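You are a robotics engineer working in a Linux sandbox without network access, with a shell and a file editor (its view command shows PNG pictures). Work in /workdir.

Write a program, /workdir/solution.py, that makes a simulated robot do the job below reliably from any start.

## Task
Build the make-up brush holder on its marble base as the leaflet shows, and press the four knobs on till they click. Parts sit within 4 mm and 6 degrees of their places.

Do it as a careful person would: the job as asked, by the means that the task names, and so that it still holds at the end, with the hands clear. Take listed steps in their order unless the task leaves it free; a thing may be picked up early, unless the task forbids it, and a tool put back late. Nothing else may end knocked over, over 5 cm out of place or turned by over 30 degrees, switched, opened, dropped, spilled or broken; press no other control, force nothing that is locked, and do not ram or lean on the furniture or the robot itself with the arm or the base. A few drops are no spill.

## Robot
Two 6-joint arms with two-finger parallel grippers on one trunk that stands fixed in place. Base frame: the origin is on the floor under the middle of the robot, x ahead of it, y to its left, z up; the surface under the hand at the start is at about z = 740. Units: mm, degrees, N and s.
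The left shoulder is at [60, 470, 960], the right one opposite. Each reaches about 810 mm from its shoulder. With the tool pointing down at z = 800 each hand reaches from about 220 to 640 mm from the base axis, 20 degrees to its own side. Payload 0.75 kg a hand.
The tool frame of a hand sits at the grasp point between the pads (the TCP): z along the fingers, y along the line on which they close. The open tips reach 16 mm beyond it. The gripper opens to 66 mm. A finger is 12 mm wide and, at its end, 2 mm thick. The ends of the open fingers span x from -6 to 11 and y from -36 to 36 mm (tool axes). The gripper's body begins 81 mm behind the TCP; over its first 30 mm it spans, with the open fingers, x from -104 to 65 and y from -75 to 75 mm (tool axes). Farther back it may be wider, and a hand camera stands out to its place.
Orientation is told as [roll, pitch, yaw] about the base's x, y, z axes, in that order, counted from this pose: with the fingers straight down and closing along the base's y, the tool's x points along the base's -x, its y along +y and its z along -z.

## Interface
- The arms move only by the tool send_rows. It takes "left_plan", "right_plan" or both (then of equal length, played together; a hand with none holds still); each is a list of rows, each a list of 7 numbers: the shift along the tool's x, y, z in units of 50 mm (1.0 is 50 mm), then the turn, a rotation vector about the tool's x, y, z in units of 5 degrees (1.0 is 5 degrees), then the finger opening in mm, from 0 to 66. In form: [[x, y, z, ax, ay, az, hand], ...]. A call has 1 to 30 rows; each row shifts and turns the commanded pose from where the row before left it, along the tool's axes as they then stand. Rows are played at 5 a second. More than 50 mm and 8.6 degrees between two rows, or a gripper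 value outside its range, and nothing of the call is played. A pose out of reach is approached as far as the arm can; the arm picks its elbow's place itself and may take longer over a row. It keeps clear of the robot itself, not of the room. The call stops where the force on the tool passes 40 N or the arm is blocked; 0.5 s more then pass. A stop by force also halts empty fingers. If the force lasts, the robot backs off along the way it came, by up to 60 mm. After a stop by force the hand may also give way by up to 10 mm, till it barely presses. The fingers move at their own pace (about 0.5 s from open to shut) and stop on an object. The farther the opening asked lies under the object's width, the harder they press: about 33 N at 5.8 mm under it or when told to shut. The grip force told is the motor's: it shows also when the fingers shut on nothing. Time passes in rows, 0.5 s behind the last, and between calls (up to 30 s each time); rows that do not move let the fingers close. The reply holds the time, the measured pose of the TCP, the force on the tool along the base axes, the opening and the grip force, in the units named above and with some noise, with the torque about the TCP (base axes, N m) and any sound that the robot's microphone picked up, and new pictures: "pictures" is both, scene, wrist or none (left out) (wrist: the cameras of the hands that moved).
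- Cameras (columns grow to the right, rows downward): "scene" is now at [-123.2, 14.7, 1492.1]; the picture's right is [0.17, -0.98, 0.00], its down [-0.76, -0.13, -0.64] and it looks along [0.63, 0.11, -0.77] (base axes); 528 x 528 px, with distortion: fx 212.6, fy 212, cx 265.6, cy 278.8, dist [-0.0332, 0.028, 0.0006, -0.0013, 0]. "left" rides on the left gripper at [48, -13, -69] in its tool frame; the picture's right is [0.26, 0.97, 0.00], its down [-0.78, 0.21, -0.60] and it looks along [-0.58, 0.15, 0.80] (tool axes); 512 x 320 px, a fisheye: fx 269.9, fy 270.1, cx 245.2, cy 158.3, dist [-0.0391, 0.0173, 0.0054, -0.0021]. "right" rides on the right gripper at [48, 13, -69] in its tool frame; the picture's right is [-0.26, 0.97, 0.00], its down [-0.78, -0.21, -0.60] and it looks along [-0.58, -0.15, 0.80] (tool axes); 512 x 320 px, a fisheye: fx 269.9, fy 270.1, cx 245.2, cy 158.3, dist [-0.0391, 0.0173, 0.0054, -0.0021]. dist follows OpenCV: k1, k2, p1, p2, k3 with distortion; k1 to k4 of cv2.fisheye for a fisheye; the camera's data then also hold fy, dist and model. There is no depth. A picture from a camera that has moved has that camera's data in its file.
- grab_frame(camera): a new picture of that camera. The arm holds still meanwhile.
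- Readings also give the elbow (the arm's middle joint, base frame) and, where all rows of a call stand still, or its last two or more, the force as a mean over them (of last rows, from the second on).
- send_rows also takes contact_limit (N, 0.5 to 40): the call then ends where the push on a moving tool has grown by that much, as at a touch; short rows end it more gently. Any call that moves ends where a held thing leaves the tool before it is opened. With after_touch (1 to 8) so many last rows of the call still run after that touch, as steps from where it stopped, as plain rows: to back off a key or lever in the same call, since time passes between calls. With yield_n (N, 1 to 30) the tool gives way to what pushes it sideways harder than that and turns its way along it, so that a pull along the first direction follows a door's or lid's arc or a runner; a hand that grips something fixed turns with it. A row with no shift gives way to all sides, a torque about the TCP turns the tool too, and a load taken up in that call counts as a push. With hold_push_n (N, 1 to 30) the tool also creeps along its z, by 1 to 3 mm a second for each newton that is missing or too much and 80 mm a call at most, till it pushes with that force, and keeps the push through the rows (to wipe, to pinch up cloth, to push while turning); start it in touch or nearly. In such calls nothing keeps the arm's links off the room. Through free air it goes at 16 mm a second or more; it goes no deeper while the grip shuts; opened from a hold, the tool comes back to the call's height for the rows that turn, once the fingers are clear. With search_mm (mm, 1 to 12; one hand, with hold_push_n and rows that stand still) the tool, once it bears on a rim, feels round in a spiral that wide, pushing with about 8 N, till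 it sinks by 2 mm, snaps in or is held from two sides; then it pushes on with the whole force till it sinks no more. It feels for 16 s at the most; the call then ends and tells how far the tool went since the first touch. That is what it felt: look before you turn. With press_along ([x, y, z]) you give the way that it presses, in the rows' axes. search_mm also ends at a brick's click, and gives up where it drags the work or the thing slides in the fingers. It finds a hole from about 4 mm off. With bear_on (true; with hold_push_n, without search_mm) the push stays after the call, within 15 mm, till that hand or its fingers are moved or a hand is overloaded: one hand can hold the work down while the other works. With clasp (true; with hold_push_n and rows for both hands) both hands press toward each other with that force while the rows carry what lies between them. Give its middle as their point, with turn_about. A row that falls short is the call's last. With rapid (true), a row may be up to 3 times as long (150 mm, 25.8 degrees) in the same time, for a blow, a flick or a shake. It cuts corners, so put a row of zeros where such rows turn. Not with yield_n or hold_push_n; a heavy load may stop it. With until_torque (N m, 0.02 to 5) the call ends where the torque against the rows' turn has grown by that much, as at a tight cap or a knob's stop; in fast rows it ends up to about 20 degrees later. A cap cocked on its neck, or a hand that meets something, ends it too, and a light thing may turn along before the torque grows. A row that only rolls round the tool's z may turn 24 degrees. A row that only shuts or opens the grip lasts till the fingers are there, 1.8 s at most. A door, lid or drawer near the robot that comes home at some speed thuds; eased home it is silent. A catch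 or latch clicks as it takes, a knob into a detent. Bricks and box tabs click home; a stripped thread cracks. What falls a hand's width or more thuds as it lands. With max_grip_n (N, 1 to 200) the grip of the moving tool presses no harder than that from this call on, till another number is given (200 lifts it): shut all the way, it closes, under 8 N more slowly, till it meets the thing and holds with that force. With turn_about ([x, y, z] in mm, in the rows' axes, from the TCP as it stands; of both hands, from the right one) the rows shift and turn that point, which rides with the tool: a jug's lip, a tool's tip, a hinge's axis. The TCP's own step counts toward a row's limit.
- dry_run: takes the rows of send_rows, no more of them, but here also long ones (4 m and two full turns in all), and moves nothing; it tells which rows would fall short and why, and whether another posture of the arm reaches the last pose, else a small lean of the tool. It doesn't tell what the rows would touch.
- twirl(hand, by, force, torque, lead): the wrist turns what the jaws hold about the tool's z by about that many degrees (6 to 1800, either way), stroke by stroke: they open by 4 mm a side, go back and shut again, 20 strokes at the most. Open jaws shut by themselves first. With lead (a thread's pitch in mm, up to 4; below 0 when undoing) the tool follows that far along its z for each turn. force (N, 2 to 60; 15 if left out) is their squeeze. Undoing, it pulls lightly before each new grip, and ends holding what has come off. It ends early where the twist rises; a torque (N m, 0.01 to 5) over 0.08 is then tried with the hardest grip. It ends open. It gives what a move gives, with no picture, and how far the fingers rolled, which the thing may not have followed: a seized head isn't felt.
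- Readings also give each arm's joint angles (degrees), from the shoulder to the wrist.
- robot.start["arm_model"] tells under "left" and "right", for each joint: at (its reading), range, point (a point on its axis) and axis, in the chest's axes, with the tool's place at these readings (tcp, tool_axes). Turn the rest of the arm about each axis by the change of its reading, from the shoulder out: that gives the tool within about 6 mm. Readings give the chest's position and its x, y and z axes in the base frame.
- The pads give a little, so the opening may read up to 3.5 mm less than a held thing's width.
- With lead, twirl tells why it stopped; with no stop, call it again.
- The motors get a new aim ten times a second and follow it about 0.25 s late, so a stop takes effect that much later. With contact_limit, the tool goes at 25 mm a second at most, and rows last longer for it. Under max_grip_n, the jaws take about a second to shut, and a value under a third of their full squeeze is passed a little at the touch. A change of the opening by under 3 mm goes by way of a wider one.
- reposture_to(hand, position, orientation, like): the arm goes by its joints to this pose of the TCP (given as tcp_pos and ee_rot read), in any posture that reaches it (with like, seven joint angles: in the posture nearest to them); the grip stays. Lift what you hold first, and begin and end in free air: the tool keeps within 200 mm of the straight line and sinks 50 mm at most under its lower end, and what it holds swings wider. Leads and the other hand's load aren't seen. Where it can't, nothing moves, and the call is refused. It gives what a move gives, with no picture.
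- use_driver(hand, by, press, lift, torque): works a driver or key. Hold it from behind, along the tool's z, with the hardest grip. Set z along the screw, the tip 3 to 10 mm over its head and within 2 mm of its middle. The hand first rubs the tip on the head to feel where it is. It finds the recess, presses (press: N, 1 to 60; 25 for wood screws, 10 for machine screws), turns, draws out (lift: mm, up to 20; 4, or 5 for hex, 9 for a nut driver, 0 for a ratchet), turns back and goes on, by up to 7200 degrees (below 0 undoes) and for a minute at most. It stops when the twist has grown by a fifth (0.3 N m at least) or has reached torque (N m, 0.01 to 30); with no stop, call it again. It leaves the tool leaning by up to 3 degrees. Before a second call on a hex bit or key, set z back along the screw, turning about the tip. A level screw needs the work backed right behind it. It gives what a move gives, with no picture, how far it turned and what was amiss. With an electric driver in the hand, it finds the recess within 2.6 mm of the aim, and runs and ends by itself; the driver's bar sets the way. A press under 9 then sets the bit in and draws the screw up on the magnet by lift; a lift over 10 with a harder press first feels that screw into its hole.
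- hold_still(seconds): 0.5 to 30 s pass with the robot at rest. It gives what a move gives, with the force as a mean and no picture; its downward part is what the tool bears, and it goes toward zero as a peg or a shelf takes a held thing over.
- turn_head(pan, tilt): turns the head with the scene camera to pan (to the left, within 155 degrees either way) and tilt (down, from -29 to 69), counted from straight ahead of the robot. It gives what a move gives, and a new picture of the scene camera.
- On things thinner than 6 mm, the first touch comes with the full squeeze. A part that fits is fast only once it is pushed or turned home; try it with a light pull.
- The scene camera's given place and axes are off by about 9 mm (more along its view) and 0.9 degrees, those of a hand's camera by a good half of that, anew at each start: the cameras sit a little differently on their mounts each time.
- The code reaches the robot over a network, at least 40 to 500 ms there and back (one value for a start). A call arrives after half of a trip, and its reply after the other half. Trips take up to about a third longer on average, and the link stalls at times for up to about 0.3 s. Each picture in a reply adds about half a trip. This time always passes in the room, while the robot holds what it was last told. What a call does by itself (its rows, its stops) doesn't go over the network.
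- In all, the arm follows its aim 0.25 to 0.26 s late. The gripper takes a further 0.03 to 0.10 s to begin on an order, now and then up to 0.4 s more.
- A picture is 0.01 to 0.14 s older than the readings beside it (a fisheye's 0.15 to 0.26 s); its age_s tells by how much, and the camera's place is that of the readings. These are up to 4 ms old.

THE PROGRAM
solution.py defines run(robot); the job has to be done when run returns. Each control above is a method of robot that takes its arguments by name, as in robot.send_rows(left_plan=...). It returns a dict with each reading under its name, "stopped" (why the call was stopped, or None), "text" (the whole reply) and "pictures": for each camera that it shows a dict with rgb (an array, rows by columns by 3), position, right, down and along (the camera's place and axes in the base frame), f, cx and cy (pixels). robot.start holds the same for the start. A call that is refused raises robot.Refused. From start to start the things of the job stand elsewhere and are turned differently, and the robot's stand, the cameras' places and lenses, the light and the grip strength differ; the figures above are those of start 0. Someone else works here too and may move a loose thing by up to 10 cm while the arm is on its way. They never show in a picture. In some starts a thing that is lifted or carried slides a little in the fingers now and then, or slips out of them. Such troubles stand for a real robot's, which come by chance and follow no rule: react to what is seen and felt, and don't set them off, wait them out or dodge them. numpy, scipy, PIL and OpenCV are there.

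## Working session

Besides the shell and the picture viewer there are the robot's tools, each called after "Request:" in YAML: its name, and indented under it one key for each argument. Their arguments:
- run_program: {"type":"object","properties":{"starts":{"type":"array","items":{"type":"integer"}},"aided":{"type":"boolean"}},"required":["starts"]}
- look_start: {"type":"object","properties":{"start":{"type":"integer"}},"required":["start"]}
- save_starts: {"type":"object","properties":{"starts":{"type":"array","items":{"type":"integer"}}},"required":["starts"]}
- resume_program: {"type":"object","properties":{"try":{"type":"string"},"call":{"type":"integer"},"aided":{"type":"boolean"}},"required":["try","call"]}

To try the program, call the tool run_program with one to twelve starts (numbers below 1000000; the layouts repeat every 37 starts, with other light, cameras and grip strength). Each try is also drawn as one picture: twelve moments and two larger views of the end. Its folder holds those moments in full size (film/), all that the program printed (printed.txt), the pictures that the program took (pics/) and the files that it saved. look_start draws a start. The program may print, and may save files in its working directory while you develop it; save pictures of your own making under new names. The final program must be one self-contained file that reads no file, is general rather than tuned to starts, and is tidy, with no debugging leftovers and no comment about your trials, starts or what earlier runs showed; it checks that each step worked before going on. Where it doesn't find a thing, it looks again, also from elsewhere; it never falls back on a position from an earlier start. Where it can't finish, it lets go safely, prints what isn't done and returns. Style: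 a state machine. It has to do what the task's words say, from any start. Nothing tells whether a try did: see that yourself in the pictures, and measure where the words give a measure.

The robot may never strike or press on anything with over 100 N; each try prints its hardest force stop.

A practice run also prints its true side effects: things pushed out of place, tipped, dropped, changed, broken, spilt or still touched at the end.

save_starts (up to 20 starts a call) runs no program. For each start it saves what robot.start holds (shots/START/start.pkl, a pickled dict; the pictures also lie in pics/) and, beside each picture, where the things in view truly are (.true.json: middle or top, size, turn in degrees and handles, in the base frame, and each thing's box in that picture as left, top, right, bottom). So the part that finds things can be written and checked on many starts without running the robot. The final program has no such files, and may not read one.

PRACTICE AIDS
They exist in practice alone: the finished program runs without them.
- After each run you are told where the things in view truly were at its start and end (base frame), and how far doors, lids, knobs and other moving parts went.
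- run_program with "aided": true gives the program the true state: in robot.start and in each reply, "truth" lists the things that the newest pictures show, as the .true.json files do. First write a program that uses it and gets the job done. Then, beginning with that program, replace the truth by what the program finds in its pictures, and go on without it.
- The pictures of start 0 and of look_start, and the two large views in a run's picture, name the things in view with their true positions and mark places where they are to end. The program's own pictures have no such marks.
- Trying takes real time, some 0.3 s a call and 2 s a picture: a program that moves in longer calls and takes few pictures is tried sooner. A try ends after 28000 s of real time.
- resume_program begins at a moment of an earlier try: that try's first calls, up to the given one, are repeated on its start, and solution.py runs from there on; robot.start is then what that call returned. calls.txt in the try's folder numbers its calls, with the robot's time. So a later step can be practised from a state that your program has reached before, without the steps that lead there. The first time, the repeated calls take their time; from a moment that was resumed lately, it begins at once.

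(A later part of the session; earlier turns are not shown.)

```bash
cd /workdir && ls . src dev runs && wc -l src/*.py dev/*.py && cat src/a_geom.py
```

```text
.:
dev
pics
runs
shots
solution.py
src
start0
tmp

dev:
build.py
core.py
ef.py
fing.py
kin.py
lib0.py
lib1.py
mont.py
plot.py
v0.py
view.py

runs:
002_start1
003_start0
004_start4
005_start4
006_start19
006_start4
006_start8

src:
a_geom.py
b_shapes.py
c_filter.py
  139 src/a_geom.py
  209 src/b_shapes.py
  327 src/c_filter.py
    6 dev/build.py
  675 dev/core.py
   41 dev/ef.py
   57 dev/fing.py
   25 dev/kin.py
   32 dev/lib0.py
   93 dev/lib1.py
   15 dev/mont.py
   16 dev/plot.py
   41 dev/v0.py
   10 dev/view.py
 1686 total
"""Builds the make-up brush holder: dividers, posts, panes, frame and knobs on the marble base."""
import cv2
import numpy as np
from scipy.spatial.transform import Rotation

# ---------------------------------------------------------------- geometry

TABLE_Z = 740.0
DOWN = np.diag([-1.0, 1.0, -1.0])
UP = np.array([0.0, 0.0, 1.0])
RAD = np.pi / 180


def turn(vec):
    """Rotation matrix of a rotation vector in degrees."""
    return cv2.Rodrigues(np.asarray(vec, float) * RAD)[0]


def turn_of(R):
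    """Rotation vector, in degrees, of a rotation matrix."""
    return Rotation.from_matrix(R).as_rotvec(degrees=True)


def frame(pos=(0, 0, 0), R=None, yaw=0.0):
    T = np.eye(4)
    T[:3, :3] = turn([0, 0, yaw]) if R is None else R
    T[:3, 3] = pos
    return T


def inverse(T):
    return frame(-T[:3, :3].T @ T[:3, 3], T[:3, :3].T)


def apply(T, points):
    return np.asarray(points, float) @ T[:3, :3].T + T[:3, 3]


def twist(v):
    return frame(v[:3], turn(v[3:6]))


def twist_of(T):
    return np.r_[T[:3, 3], turn_of(T[:3, :3])]


def shifted(T, d):
    return frame(T[:3, 3] + d, T[:3, :3])


def gap(A, B):
    """Shift and turn, along the world's axes, that take pose A to pose B."""
    return np.r_[B[:3, 3] - A[:3, 3], turn_of(B[:3, :3] @ A[:3, :3].T)]


def nudged(T, v):
    return frame(T[:3, 3] + v[:3], turn(v[3:6]) @ T[:3, :3])


def adjoint(T):
    """Maps a small twist in the frame T (mm, degrees) to the outer frame."""
    R, A = T[:3, :3], np.zeros((6, 6))
    A[:3, :3] = A[3:, 3:] = R
    A[:3, 3:] = np.cross(T[:3, 3], R.T).T * RAD
    return A


def norm(v):
    return float(np.linalg.norm(v))


def unit(v):
    v = np.asarray(v, float)
    return v / (np.linalg.norm(v, axis=-1, keepdims=True) + 1e-12)


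def wrap(angle, period=360.0):
    return (angle + period / 2) % period - period / 2


def yaw_of(T):
    return np.degrees(np.arctan2(T[1, 0] - T[0, 1], T[0, 0] + T[1, 1]))


def lean_of(T):
    return np.degrees(np.arccos(np.clip(T[2, 2], -1, 1)))


def bearing(v):
    return np.degrees(np.arctan2(v[1], v[0]))


def hand_axes(heading, tilt=0.0):
    """Tool pointing down, its camera looking along heading, the fingers tilted that way."""
    return turn([0, 0, heading]) @ turn([0, -tilt, 0]) @ DOWN


def read_pose(reply, side):
    R = Rotation.from_euler("xyz", reply[side + "_ee_rot"], degrees=True).as_matrix()
    return frame(reply[side + "_tcp_pos"], R @ DOWN)


def camera_pose(pic):
    u, _, v = np.linalg.svd(np.c_[pic["right"], pic["down"], pic["along"]])
    return frame(pic["position"], u @ v)


def project(pic, P):
    """Pixels of points given in the camera's frame."""
    k = pic["dist"]
    if pic["model"] == "fisheye":
        r = np.hypot(P[..., 0], P[..., 1]) + 1e-9
        t = np.minimum(np.arctan2(r, P[..., 2]), 1.6)
        s = t * t
        d = t * (1 + s * (k[0] + s * (k[1] + s * (k[2] + s * k[3])))) / r
        x, y = d * P[..., 0], d * P[..., 1]
    else:
        z = np.maximum(P[..., 2], 1e-3)
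        a, b = P[..., 0] / z, P[..., 1] / z
        s = np.minimum(a * a + b * b, 4.0)
        d = 1 + s * (k[0] + s * (k[1] + s * k[4]))
        x = a * d + 2 * k[2] * a * b + k[3] * (s + 2 * a * a)
        y = b * d + 2 * k[3] * a * b + k[2] * (s + 2 * b * b)
    return np.stack([pic["f"] * x + pic["cx"], pic["fy"] * y + pic["cy"]], -1)


def rays(pic, uv):
    """Unit rays, in the camera's frame, through pixels."""
    K = np.array([[pic["f"], 0, pic["cx"]], [0, pic["fy"], pic["cy"]], [0, 0, 1.0]])
    uv = np.asarray(uv, float).reshape(-1, 1, 2)
    undo = cv2.fisheye.undistortPoints if pic["model"] == "fisheye" else cv2.undistortPoints
    xy = undo(uv, K, np.asarray(pic["dist"], float)).reshape(-1, 2)
    return unit(np.c_[xy, np.ones(len(xy))])


def sample(image, uv, nearest=False, border=0):
    uv = uv.astype(np.float32)
    mode = cv2.INTER_NEAREST if nearest else cv2.INTER_LINEAR
    return cv2.remap(image, uv[..., 0], uv[..., 1], mode, borderValue=border)
```

```bash
cd /workdir && cat src/b_shapes.py src/c_filter.py
```

```text
# ---------------------------------------------------------------- shapes of the parts

# How the logarithm of (red, green, blue) changes on stepping off a material.
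OFF_GOLD = (0.0, -0.7, 0.7)
OFF_PINK = (-0.5, 1.0, -0.5)
OFF_TEAL = (0.8, -0.8, 0.0)
OFF_WHITE = (0.3, -0.25, -0.35)
OFF_GREY = (0.9, 0.0, -0.9)
OFF_BLACK = (0.6, 0.3, 0.0)
DARKER = (-0.33, -0.33, -0.33)
ANY = (0.0, 0.0, 0.0)

BASE_HALF, BASE_HEIGHT = 60.0, 17.0
PITCH, SOCKET_HALF, SOCKET_DEPTH = 44.0, 8.3, 12.0
GROOVE_HALF, GROOVE_WIDTH, GROOVE_DEPTH = 38.9, 3.8, 8.0
POST_HALF, POST_BODY, POST_HEIGHT, PIN_RADIUS = 8.0, 95.0, 112.0, 3.0
PLATE_HALF = 1.5
PANE_SIZE, DIVIDER_SIZE = (79.0, 83.0), (77.0, 80.0)
FRAME_HALF, FRAME_INNER, FRAME_HEIGHT, HOLE_RADIUS = 54.0, 35.0, 6.0, 3.6
KNOB_RADIUS, KNOB_HEIGHT = 9.0, 18.0


class Shape:
    """Edge points of a part, with the boxes that hide what lies behind it."""

    def __init__(self, colour):
        self.colour = colour
        self.rows = np.zeros((0, 20))  # point, tangent, two face normals, two contrasts, share, step
        self.boxes = []
        self.profile = None

    def edge(self, a, b, n1, n2, crease=ANY, rim=None, step=3.0, margin=1.0, worth=None):
        """A straight edge between two faces; crease is the contrast from the first to the second."""
        a, b = np.array(a, float), np.array(b, float)
        length = norm(b - a)
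        count = max(1, int((length - 2 * margin) / step) + 1)
        along = np.linspace(margin, length - margin, count) if count > 1 else np.array([length / 2])
        worth = min(count, 1 + length / 30) if worth is None else worth
        rest = np.r_[unit(b - a), n1, n2, self.colour if rim is None else rim, crease, worth / count, step]
        points = a + np.outer(along, unit(b - a))
        self.rows = np.r_[self.rows, np.c_[points, np.tile(rest, (count, 1))]]

    def loop(self, corners, z, facing=1, trim=1.0, **options):
        """The edges round a level face; corners run anticlockwise round the solid."""
        for a, b in zip(corners, np.roll(corners, -1, 0)):
            out = unit([b[1] - a[1], a[0] - b[0], 0])
            self.edge((*a, z), (*b, z), (0, 0, facing), out, margin=trim, **options)

    def ring(self, centre, radius, z, facing=1, hole=False, count=12, **options):
        angles = np.arange(count) * 2 * np.pi / count * (-1 if hole else 1)
        corners = np.c_[np.cos(angles), np.sin(angles)] * radius / np.cos(np.pi / count) + centre
        self.loop(corners, z, facing, worth=3 / count, step=9.0, trim=0.0, **options)

    def box(self, low, high):
        self.boxes.append((low, high))

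    def seen_from(self, eye):
        """Rows of point, tangent, outward direction, contrast, share, step and a mark for rims."""
        r = self.rows
        view = eye - r[:, :3]
        first, second = (view * r[:, 6:9]).sum(1) > 0, (view * r[:, 9:12]).sum(1) > 0
        rim = (first ^ second)[:, None]
        out = np.where(rim, r[:, 6:9] + r[:, 9:12], r[:, 9:12] - r[:, 6:9])
        rows = np.c_[r[:, :6], out, np.where(rim, r[:, 12:15], r[:, 15:18]), r[:, 18:20], rim][first | second]
        return rows if self.profile is None else np.r_[rows, self.round_rim(eye)]

    def round_rim(self, eye):
        """The outline of the turned portion, whose profile holds radius, height and slope."""
        radius, z, slope = self.profile.T
        out_r, out_z = np.cos(slope * RAD), np.sin(slope * RAD)
        c = (out_r * radius + out_z * (z - eye[2])) / (out_r * norm(eye[:2]) + 1e-9)
        keep = np.tile(abs(c) < 1, 2)
        swing = np.arccos(np.clip(c, -1, 1))
        phi = np.arctan2(eye[1], eye[0]) + np.r_[swing, -swing]
        radial = np.c_[np.cos(phi), np.sin(phi)]
        points = np.c_[radial * np.tile(radius, 2)[:, None], np.tile(z, 2)]
        normal = np.c_[radial * np.tile(out_r, 2)[:, None], np.tile(out_z, 2)]
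        rest = np.tile(np.r_[self.colour, 0.3, 1.5, 1.0], (len(phi), 1))
        return np.c_[points, unit(np.cross(normal, eye - points)), normal, rest][keep]


def rectangle(half_x, half_y, centre=(0, 0)):
    return np.array([(-half_x, -half_y), (half_x, -half_y), (half_x, half_y), (-half_x, half_y)]) + centre


CORNERS = rectangle(PITCH, PITCH)


def base_shape():
    """Origin in the middle of the top face."""
    s = Shape(OFF_GREY)
    s.loop(rectangle(BASE_HALF, BASE_HALF), 0, trim=6.0, step=4.0, crease=DARKER)
    for corner in CORNERS:
        s.loop(rectangle(SOCKET_HALF, SOCKET_HALF, corner)[::-1], 0, crease=DARKER, rim=DARKER, step=2.5)
    w, n = GROOVE_WIDTH / 2, GROOVE_HALF
    arm = np.array([(w, -w, 0), (n, -w, 0), (n, w, 0)])
    cross = np.concatenate([arm @ turn([0, 0, 90 * k]).T for k in range(4)])[::-1, :2]
    s.loop(cross, 0, crease=DARKER, rim=DARKER, trim=1.5)
    return s


def plate_shape(size, colour, slot=None):
    """Origin in the middle of the lower edge, x along it; slot gives the heights of the cut."""
    s = Shape(colour)
    w, h, t = size[0] / 2, size[1], PLATE_HALF
    spans = [(-w, w)] if slot is None else [(-w, -4.0), (4.0, w)]
    for y in (-1, 1):
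        for x in (-1, 1):
            s.edge((x * w, y * t, 0), (x * w, y * t, h), (0, y, 0), (x, 0, 0), margin=2.5)
            if slot:
                s.edge((x * 1.9, y * t, slot[0]), (x * 1.9, y * t, slot[1]), (0, y, 0), (-x, 0, 0), margin=5.0)
        for a, b in spans:
            s.edge((a, y * t, h), (b, y * t, h), (0, y, 0), (0, 0, 1), margin=2.5)
            s.edge((a, y * t, 0), (b, y * t, 0), (0, y, 0), (0, 0, -1), margin=2.5)
    for x in (-1, 1):
        s.edge((x * w, -t, h), (x * w, t, h), (x, 0, 0), (0, 0, 1), worth=0.5)
    if slot is None:
        s.box((-w, -t, 0), (w, t, h))
    else:
        s.box((-w, -t, 0), (-1.9, t, h))
        s.box((1.9, -t, 0), (w, t, h))
        s.box((-3, -t, slot[1] % h), (3, t, slot[0] or h))
    return s


def post_shape():
    """Origin in the middle of the foot."""
    s = Shape(OFF_GOLD)
    a, g, top = POST_HALF, 1.9, POST_BODY
    for k in range(4):
        R = turn([0, 0, 90 * k])
        x, y = R[:, 0], R[:, 1]
        s.edge(a * (x + y), a * (x + y) + top * UP, x, y, margin=3.0)
        for side in (-1, 1):
            lip = a * x + side * g * y
            s.edge(lip, lip + top * UP, x, -side * y, crease=DARKER, rim=DARKER, margin=4.0, step=4.0, worth=2)
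            for z, facing in ((0, -UP), (top, UP)):
                s.edge(lip + z * UP, a * (x + side * y) + z * UP, x, facing, step=1.5, margin=1.4, worth=0.7)
    s.profile = np.array([(PIN_RADIUS, top + z, 0) for z in (3, 5, 7, 9, 11)])
    s.box((-a, -a, 0), (a, a, top))
    s.box((-2, -2, top), (2, 2, POST_HEIGHT))
    return s


def frame_shape():
    """Origin in the middle of the underside."""
    s = Shape(OFF_GOLD)
    a, b, h = FRAME_HALF, FRAME_INNER, FRAME_HEIGHT
    for z, facing in ((h, 1), (0, -1)):
        s.loop(rectangle(a, a), z, facing, trim=6.0, step=4.0)
        s.loop(rectangle(b, b)[::-1], z, facing, trim=4.0, step=4.0)
    for corner in CORNERS:
        s.ring(corner, HOLE_RADIUS, h, hole=True, crease=DARKER, rim=DARKER)
    for low, high in (((-a, -a), (a, -b)), ((-a, b), (a, a)), ((-a, -b), (-b, b)), ((b, -b), (a, b))):
        s.box((*low, 0), (*high, h))
    return s


def knob_shape():
    """Origin in the middle of the foot: a cylinder with a half ball on it."""
    s = Shape(OFF_WHITE)
    r, neck = KNOB_RADIUS, KNOB_HEIGHT - KNOB_RADIUS
    dome = [(r * np.cos(a * RAD), neck + r * np.sin(a * RAD), a) for a in range(3, 90, 6)]
    s.profile = np.array([(r, z, 0) for z in np.linspace(1.5, neck - 1, 4)] + dome)
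    for angle in range(0, 360, 20):
        out, along = turn([0, 0, angle])[:, :2].T
        s.edge(r * out - along, r * out + along, out, -UP, worth=0.3)
    s.box((-6, -6, 0), (6, 6, 15))
    return s


def board_shape(half_x, half_y):
    """The felt on a board; origin in its middle."""
    s = Shape(OFF_GREY)
    s.loop(rectangle(half_x, half_y), 0, trim=6.0, step=6.0, crease=OFF_GREY)
    return s


# One finger: x and z as in the tool's frame, y outward from its tip's inner face.
FINGER_EDGES = (((6.4, 0, 16), (-0.86, 0, 16), (0, -0.5, 1)),
                ((-1.7, 0.25, 13.6), (-23.25, 6.25, -45), (-1, -1, 0.3)),
                ((9.3, 3.1, 14), (17.7, 21.4, -28.2), (1, 1, 0.5)))
FINGER_HULLS = ([(7, 0, 16), (-1, 0, 16), (9, 2.2, 16), (-1, 2.2, 16), (19, 5, -38), (20, 25, -38),
                 (-20, 5, -38), (-20, 25, -38)],
                [(x, y, z) for y in (5, 29) for x, z in ((19, -38), (26, -45), (28, -53), (24, -60), (20, -62),
                                                         (-26, -62), (-20, -38))],
                [(x, y, z) for x in (-26, 20) for y in (6, 32) for z in (-60, -85)])
BODY_HULLS = ([(x, y, z) for x in (-22, 22) for y in (-75, 75) for z in (-81, -110)],
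              [(x, y, z) for x in (-30, 30) for y in (-32, 32) for z in (-81, -230)],
              [(x, y, z) for x in (-106, -30) for y in (-26, 26) for z in (-81, -140)],
              [(x, y, z) for x in (22, 68) for y in (-28, 28) for z in (-58, -100)])


def finger_hulls(width):
    return [(np.array(h) + (0, width / 2, 0)) * (1, side, 1) for h in FINGER_HULLS for side in (-1, 1)]


def fingers_shape(width):
    s = Shape(OFF_BLACK)
    for side in (-1, 1):
        for a, b, out in FINGER_EDGES:
            a, b = ((np.array(p) + (0, width / 2, 0)) * (1, side, 1) for p in (a, b))
            towards = unit(np.array([48, 0, -69]) - (a + b) / 2)
            across = unit(np.cross(b - a, towards))
            across *= np.sign(across @ (np.array(out) * (1, side, 1)))
            s.edge(a, b, 0.2 * across + towards, 0.2 * across - towards, step=2.0, margin=1.8, worth=norm(b - a) / 7)
    return s


# ---------------------------------------------------------------- what is known of the poses

class Belief:
    """A Kalman filter over the arms' errors and the poses of the cameras and the parts."""

    def __init__(self):
        self.cov = np.zeros((0, 0))
        self.members = []

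    def join(self, member, size):
        start = len(self.cov)
        self.cov = np.pad(self.cov, (0, size))
        self.members.append(member)
        return slice(start, start + size)

    def forget(self, slot, sigmas):
        self.cov[slot, :] = self.cov[:, slot] = 0
        self.loosen(slot, sigmas)

    def loosen(self, slot, sigmas):
        self.cov[slot, slot] += np.diag(np.square(np.asarray(sigmas, float)))

    def root(self):
        values, vectors = np.linalg.eigh((self.cov + self.cov.T) / 2)
        keep = values > 1e-9
        return vectors[:, keep] * np.sqrt(values[keep])

    def correct(self, change):
        for member in self.members:
            member.correct(change[member.slot])

    def save(self):
        return [member.local.copy() for member in self.members], self.cov.copy()

    def restore(self, saved):
        for member, local in zip(self.members, saved[0]):
            member.local = local.copy()
        self.cov = saved[1].copy()


class Body:
    """A frame whose pose in its parent's frame is uncertain."""

    def __init__(self, belief, name, shape=None):
        self.belief, self.name, self.shape = belief, name, shape
        self.slot = belief.join(self, 6)
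        self.parent, self.local, self.found = None, np.eye(4), False

    def put(self, parent, local, sigmas):
        self.parent, self.local, self.found = parent, local, True
        self.belief.forget(self.slot, sigmas)

    def loosen(self, sigmas):
        self.belief.loosen(self.slot, sigmas)

    def correct(self, change):
        self.local = self.local @ twist(change)

    def pose(self):
        return self.local if self.parent is None else self.parent.pose() @ self.local

    def place(self):
        return self.pose()[:3, 3]

    def slope(self):
        """How the pose's twist about the world's origin depends on the filter's state."""
        A = np.zeros((6, len(self.belief.cov))) if self.parent is None else self.parent.slope()
        A[:, self.slot] += adjoint(self.pose())
        return A

    def spread(self, other):
        """Standard deviations of this pose relative to another, in this frame."""
        A = adjoint(inverse(self.pose())) @ (self.slope() - other.slope())
        return np.sqrt(np.maximum(np.diag(A @ self.belief.cov @ A.T), 0))


class Chain:
    """An arm's kinematics; its state holds the joints' offsets and how they give under weight."""

    JOINTS = [0, 1, 3, 4, 5, 6]
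    OFFSET_SIGMAS = [1.2, 1.2, 1.2, 1.8, 1.8, 1.8]
    GIVE = [0.0, 0.0, 0.0, 0.0]
    GIVE_SIGMAS = [0.3, 0.3, 1.0, 1.0]

    def __init__(self, belief, start, side):
        model, chest = start["arm_model"][side], np.array(start["chest position"])
        self.zero = np.array(model["at"])[self.JOINTS]
        self.limits = np.array(model["range"])[self.JOINTS]
        self.points = np.array(model["point"])[self.JOINTS] + chest
        self.axes = unit(np.array(model["axis"])[self.JOINTS])
        u, _, v = np.linalg.svd(np.array(model["tool_axes"]).T)
        self.home = frame(model["tcp"] + chest, u @ v)
        self.belief, self.slot = belief, belief.join(self, 10)
        self.local = np.r_[np.zeros(6), self.GIVE]
        belief.forget(self.slot, self.OFFSET_SIGMAS + self.GIVE_SIGMAS)
        self.q, self.cache = self.zero.copy(), (None, None)

    def walk(self, q):
        """The tool's pose, and the joints' points and axes, at angles q."""
        T, points, axes = np.eye(4), np.zeros((6, 3)), np.zeros((6, 3))
        for j, (point, axis) in enumerate(zip(self.points, self.axes)):
            points[j], axes[j] = apply(T, point), T[:3, :3] @ axis
            R = turn(axis * (q[j] - self.zero[j]))
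            T = T @ frame(point - R @ point, R)
        return T @ self.home, points, axes

    def forward(self, q):
        return self.walk(q)[0]

    def jacobian(self, q, point=None):
        T, points, axes = self.walk(q)
        point = T[:3, 3] if point is None else point
        return T, np.r_[np.cross(axes, point - points).T * RAD, axes.T]

    def solve(self, T, q):
        """The angles near q that give pose T, or None."""
        q = np.array(q, float)
        for _ in range(40):
            now, J = self.jacobian(q)
            miss = gap(now, T)
            if abs(miss).max() < 1e-3:
                return q
            step = np.linalg.solve(J.T @ J + 1e-6 * np.eye(6), J.T @ miss)
            q += step * min(1.0, 20 / abs(step).max())
        return None

    def loads(self, q):
        """The rough torques of the arm's weight on the four joints that bear it."""
        T, points, axes = self.walk(q)
        masses = ((2, points[2], 0.55), (3, points[4], 0.6), (5, apply(T, (-8, 0, -110)), 0.85))
        return np.array([sum(np.cross(p - points[j], -UP) @ axes[j] * m for last, p, m in masses if j <= last)
                         for j in range(1, 5)]) * 0.00981

    def bent(self, q):
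        """The true angles at readings q."""
        return q + self.local[:6] + np.r_[0, self.local[6:] * self.loads(q), 0]

    def correct(self, change):
        self.local = self.local + change

    def pose(self):
        key = self.q.tobytes() + self.local.tobytes()
        if self.cache[0] != key:
            self.cache = key, self.forward(self.bent(self.q))
        return self.cache[1]

    def slope(self):
        J = self.jacobian(self.bent(self.q), np.zeros(3))[1]
        A = np.zeros((6, len(self.belief.cov)))
        A[:, self.slot] = np.c_[J, J[:, 1:5] * self.loads(self.q)]
        return A


class View:
    """One picture, and the fit of the parts' edges to it."""

    PIXEL_SIGMA = 0.4

    def __init__(self, pic, camera, bodies, hulls):
        self.pic, self.camera, self.bodies, self.belief = pic, camera, bodies, camera.belief
        self.image = cv2.GaussianBlur(pic["rgb"].astype(np.float32), (0, 0), 0.6)
        self.rng = np.random.default_rng(0)
        self.hidden = np.zeros(self.image.shape[:2], np.uint8)
        for hull in hulls:
            self.cover(hull)
        self.hidden[cv2.blur(pic["rgb"].max(-1), (3, 3)) < 7] = 1
        self.hidden = cv2.dilate(self.hidden, np.ones((7, 7), np.uint8))
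        self.support = {}

    def pixels(self, points):
        return project(self.pic, apply(inverse(self.camera.pose()), points))

    def cover(self, hull):
        """Marks the pixels behind a convex piece of a hand."""
        P = apply(inverse(self.camera.pose()), hull)
        cloud = np.concatenate([(P[:, None] * t + P[None] * (1 - t)).reshape(-1, 3) for t in (0.15, 0.3, 0.5, 1)])
        cloud = cloud[cloud[:, 2] > 0.15 * np.linalg.norm(cloud, axis=1)]
        if len(cloud) > 2:
            flat = cv2.convexHull((cloud[:, :2] / cloud[:, 2:]).astype(np.float32))[:, 0]
            ends = unit(np.c_[flat, np.ones(len(flat))])
            t = np.linspace(0, 1, 6)[None, :, None]
            rim = (ends[:, None] * (1 - t) + np.roll(ends, -1, 0)[:, None] * t).reshape(-1, 3)
            cv2.fillPoly(self.hidden, [np.round(project(self.pic, rim)).astype(np.int32)], 1)

    def blocked(self, points):
        """Tells which points lie behind a part."""
        eye, result = self.camera.place(), np.zeros(len(points), bool)
        for body in self.bodies:
            if body.shape.boxes and len(points):
                into = inverse(body.pose())
                origin = apply(into, eye)
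                ray = apply(into, points) - origin + 1e-9
                boxes = np.array(body.shape.boxes, float)
                a, b = (boxes[:, None, 0] + 0.2 - origin) / ray, (boxes[:, None, 1] - 0.2 - origin) / ray
                enter, leave = np.minimum(a, b).max(-1), np.maximum(a, b).min(-1)
                result |= ((enter < leave) & (enter < 1) & (leave > 0)).any(0)
        return result

    def edges(self, bodies):
        """The visible edge points of the bodies: pixel, normal, contrast, share, slope and owner."""
        C = self.camera.pose()
        rows = []
        for k, body in enumerate(bodies):
            T = body.pose()
            r = body.shape.seen_from(apply(inverse(T), C[:3, 3]))
            R = T[:3, :3].T
            rows.append(np.c_[apply(T, r[:, :3]), r[:, 3:6] @ R, r[:, 6:9] @ R, r[:, 9:], np.full(len(r), k)])
        r = np.concatenate(rows)
        r = r[unit(r[:, :3] - C[:3, 3]) @ C[:3, 2] > 0.3]
        uv = self.pixels(r[:, :3])
        inside = ((uv > 3) & (uv < np.array(self.hidden.shape[::-1]) - 4)).all(1)
        r, uv = r[inside], uv[inside]
        keep = (self.hidden[uv[:, 1].astype(int), uv[:, 0].astype(int)] == 0) & ~self.blocked(r[:, :3])
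        r, uv = r[keep], uv[keep]
        rate = np.stack([self.pixels(r[:, :3] + 0.05 * e) - uv for e in np.eye(3)], -1) / 0.05
        along = np.einsum("nij,nj->ni", rate, r[:, 3:6])
        normal = unit(np.c_[-along[:, 1], along[:, 0]])
        pull = np.einsum("ni,nij->nj", normal, rate)
        sign = np.where((pull * r[:, 6:9]).sum(1) < 0, -1.0, 1.0)[:, None]
        normal, pull = normal * sign, pull * sign
        spacing = np.linalg.norm(along, axis=1) * r[:, 13]
        share = r[:, 12] * np.clip(spacing / 1.5, 0.1, 1) * self.clearness(uv, normal, spacing, r[:, 14] > 0)
        lever = np.c_[pull, np.cross(r[:, :3], pull) * RAD]
        slope, owner, own = np.zeros((len(r), len(self.belief.cov))), r[:, 15].astype(int), self.camera.slope()
        for k, body in enumerate(bodies):
            slope[owner == k] = lever[owner == k] @ (body.slope() - own)
        keep = share > 0
        return uv[keep], normal[keep], r[keep, 9:12], share[keep], slope[keep], owner[keep]

    @staticmethod
    def clearness(uv, normal, spacing, rim):
        """Less trust for edge points with a parallel edge right beside them."""
        uv, normal = uv.astype(np.float32), normal.astype(np.float32)
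        tangent = np.c_[-normal[:, 1], normal[:, 0]]
        across = abs(normal @ uv.T - (normal * uv).sum(1)[:, None])
        along = abs(tangent @ uv.T - (tangent * uv).sum(1)[:, None])
        near = (across < 2.8) & (along < 0.6 * spacing[None]) & (abs(normal @ normal.T) > 0.9)
        np.fill_diagonal(near, False)
        return np.where(near.any(1), np.where(rim, 0.35, 0.1), 1.0)

    def peaks(self, uv, normal, contrast, reach):
        """Offsets and merits of the strongest steps in colour along each normal."""
        steps = np.arange(-reach - 1.5, reach + 1.51, 0.5)
        line = uv[:, None] + normal[:, None] * steps[None, :, None]
        side = np.c_[-normal[:, 1], normal[:, 0]][:, None]
        profile = sum(sample(self.image, line + side * k) for k in (-1.5, 0, 1.5)) / 3
        change = profile[:, 3:] - profile[:, :-3]
        change = (change[:, 1:] + change[:, :-1]) / 2
        size = np.linalg.norm(change, axis=-1)
        relative = change / (profile[:, 2:-2] + 18)
        plain = np.sqrt(np.square(relative).mean(-1))
        fitting = (relative * contrast[:, None]).sum(-1)
        strength = np.where(fitting > -0.25 * plain, 0.7 * plain + np.maximum(fitting, 0), 0.25 * plain)
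        strength[sample(self.hidden, line[:, 2:-2], True, 1) > 0] = 0
        a, b, c = size[:, :-2], size[:, 1:-1], size[:, 2:]
        merit = np.square(strength[:, 1:-1])
        merit = merit / (merit + 0.09 ** 2) * ((b >= a) & (b > c))
        offset = steps[3:-3] + 0.25 * (a - c) / np.minimum(a - 2 * b + c, -1e-6)
        best = np.argsort(-merit, axis=1)[:, :int(3 + reach / 3)]
        return np.take_along_axis(offset, best, 1), np.take_along_axis(merit, best, 1)

    def settle(self, z, B, base, share, offset, merit, widths):
        """Lets the edges slide into the nearest peaks; gives state, information and matches."""
        for width in widths:
            miss = offset - (B @ z - base)[:, None]
            near = merit * np.exp(-0.5 * np.square(miss / width))
            total = near.sum(1)
            weight = share * total / (total + 0.25) / max(self.PIXEL_SIGMA, 0.6 * width) ** 2
            pull = (near * miss).sum(1) / (total + 1e-9)
            information = np.eye(len(z)) + B.T @ (B * weight[:, None])
            z = z + np.linalg.solve(information, B.T @ (weight * pull) - z)
        return z, information, near.max(1)

    def search(self, B, share, offset, merit, reach):
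        """The state, among many drawn from the prior, whose edges best meet the peaks."""
        scale = np.sqrt(np.square(B).sum(1).mean())
        widths = [w for w in (4.0, 2.6, 1.7, 1.1) if w < 0.5 * scale] + [0.9, 0.9]
        grid = np.arange(-reach, reach + 0.1, 0.5)
        table = (merit[..., None] * np.exp(-0.5 * np.square((offset[..., None] - grid) / widths[0]))).max(1)
        table = ((table - table.mean(1, keepdims=True)) * share[:, None]).astype(np.float32)
        table[:, [0, -1]] = 0
        draws = self.rng.normal(0, 1.3, (int(np.clip(400 * scale, 300, 5000)), B.shape[1]))
        draws[:, 8:] *= 0.4
        draws[0] = 0
        cells = np.clip(((draws @ B.T).astype(np.float32) + reach) * 2 + 0.5, 0, len(grid) - 1).astype(np.int32)
        scores = table[np.arange(len(B)), cells].sum(1) - 0.05 * np.square(draws[:, :8]).sum(1)
        results = []
        for k in [0, *np.argsort(-scores)[:int(np.clip(4 * scale, 6, 24))]]:
            z, _, match = self.settle(draws[k], B, 0.0, share, offset, merit, np.repeat(widths, 2))
            results.append((share @ match - 0.12 * z @ z, z))
        return max(results, key=lambda result: result[0])[1]

    def fit(self, bodies, need=0.4, least=3.0):
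        """Updates the belief from the bodies' edges; False, and no change, if they are not there."""
        saved, root = self.belief.save(), self.belief.root()
        uv, normal, contrast, share, slope, owner = self.edges(bodies)
        self.support.update({body: (0.0, share[owner == k].sum()) for k, body in enumerate(bodies)})
        if share.sum() < least:
            return False
        B = slope @ root
        reach = int(np.clip(3.5 * np.sqrt(np.square(B).sum(1)).max(), 4, 45))
        _, values, modes = np.linalg.svd(B, full_matrices=False)
        modes = modes[:max(1, int((values > 0.05 * np.sqrt(len(B))).sum()))].T
        few = slice(None, None, 1 + len(B) // 700)
        found = self.peaks(uv[few], normal[few], contrast[few], reach)
        z = modes @ self.search((B @ modes)[few], share[few] * few.step, *found, reach)
        self.belief.correct(root @ z)
        for widths in ((1.6, 1.6, 1.2, 1.0), (1.0, 0.8, 0.7, 0.7, 0.7)):
            uv, normal, contrast, share, slope, owner = self.edges(bodies)
            if share.sum() < least:
                self.belief.restore(saved)
                return False
            B = slope @ root
            new, information, match = self.settle(z, B, B @ z, share, *self.peaks(uv, normal, contrast, 4), widths)
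            self.belief.correct(root @ (new - z))
            z = new
        for k, body in enumerate(bodies):
            mine = share[owner == k]
            self.support[body] = mine @ match[owner == k] / (mine.sum() + 1e-9), mine.sum()
        self.surprise = norm(z)
        if share @ match < need * share.sum() or self.surprise > 7.5:
            self.belief.restore(saved)
            return False
        self.belief.cov = root @ np.linalg.solve(information, root.T)
        return True
```

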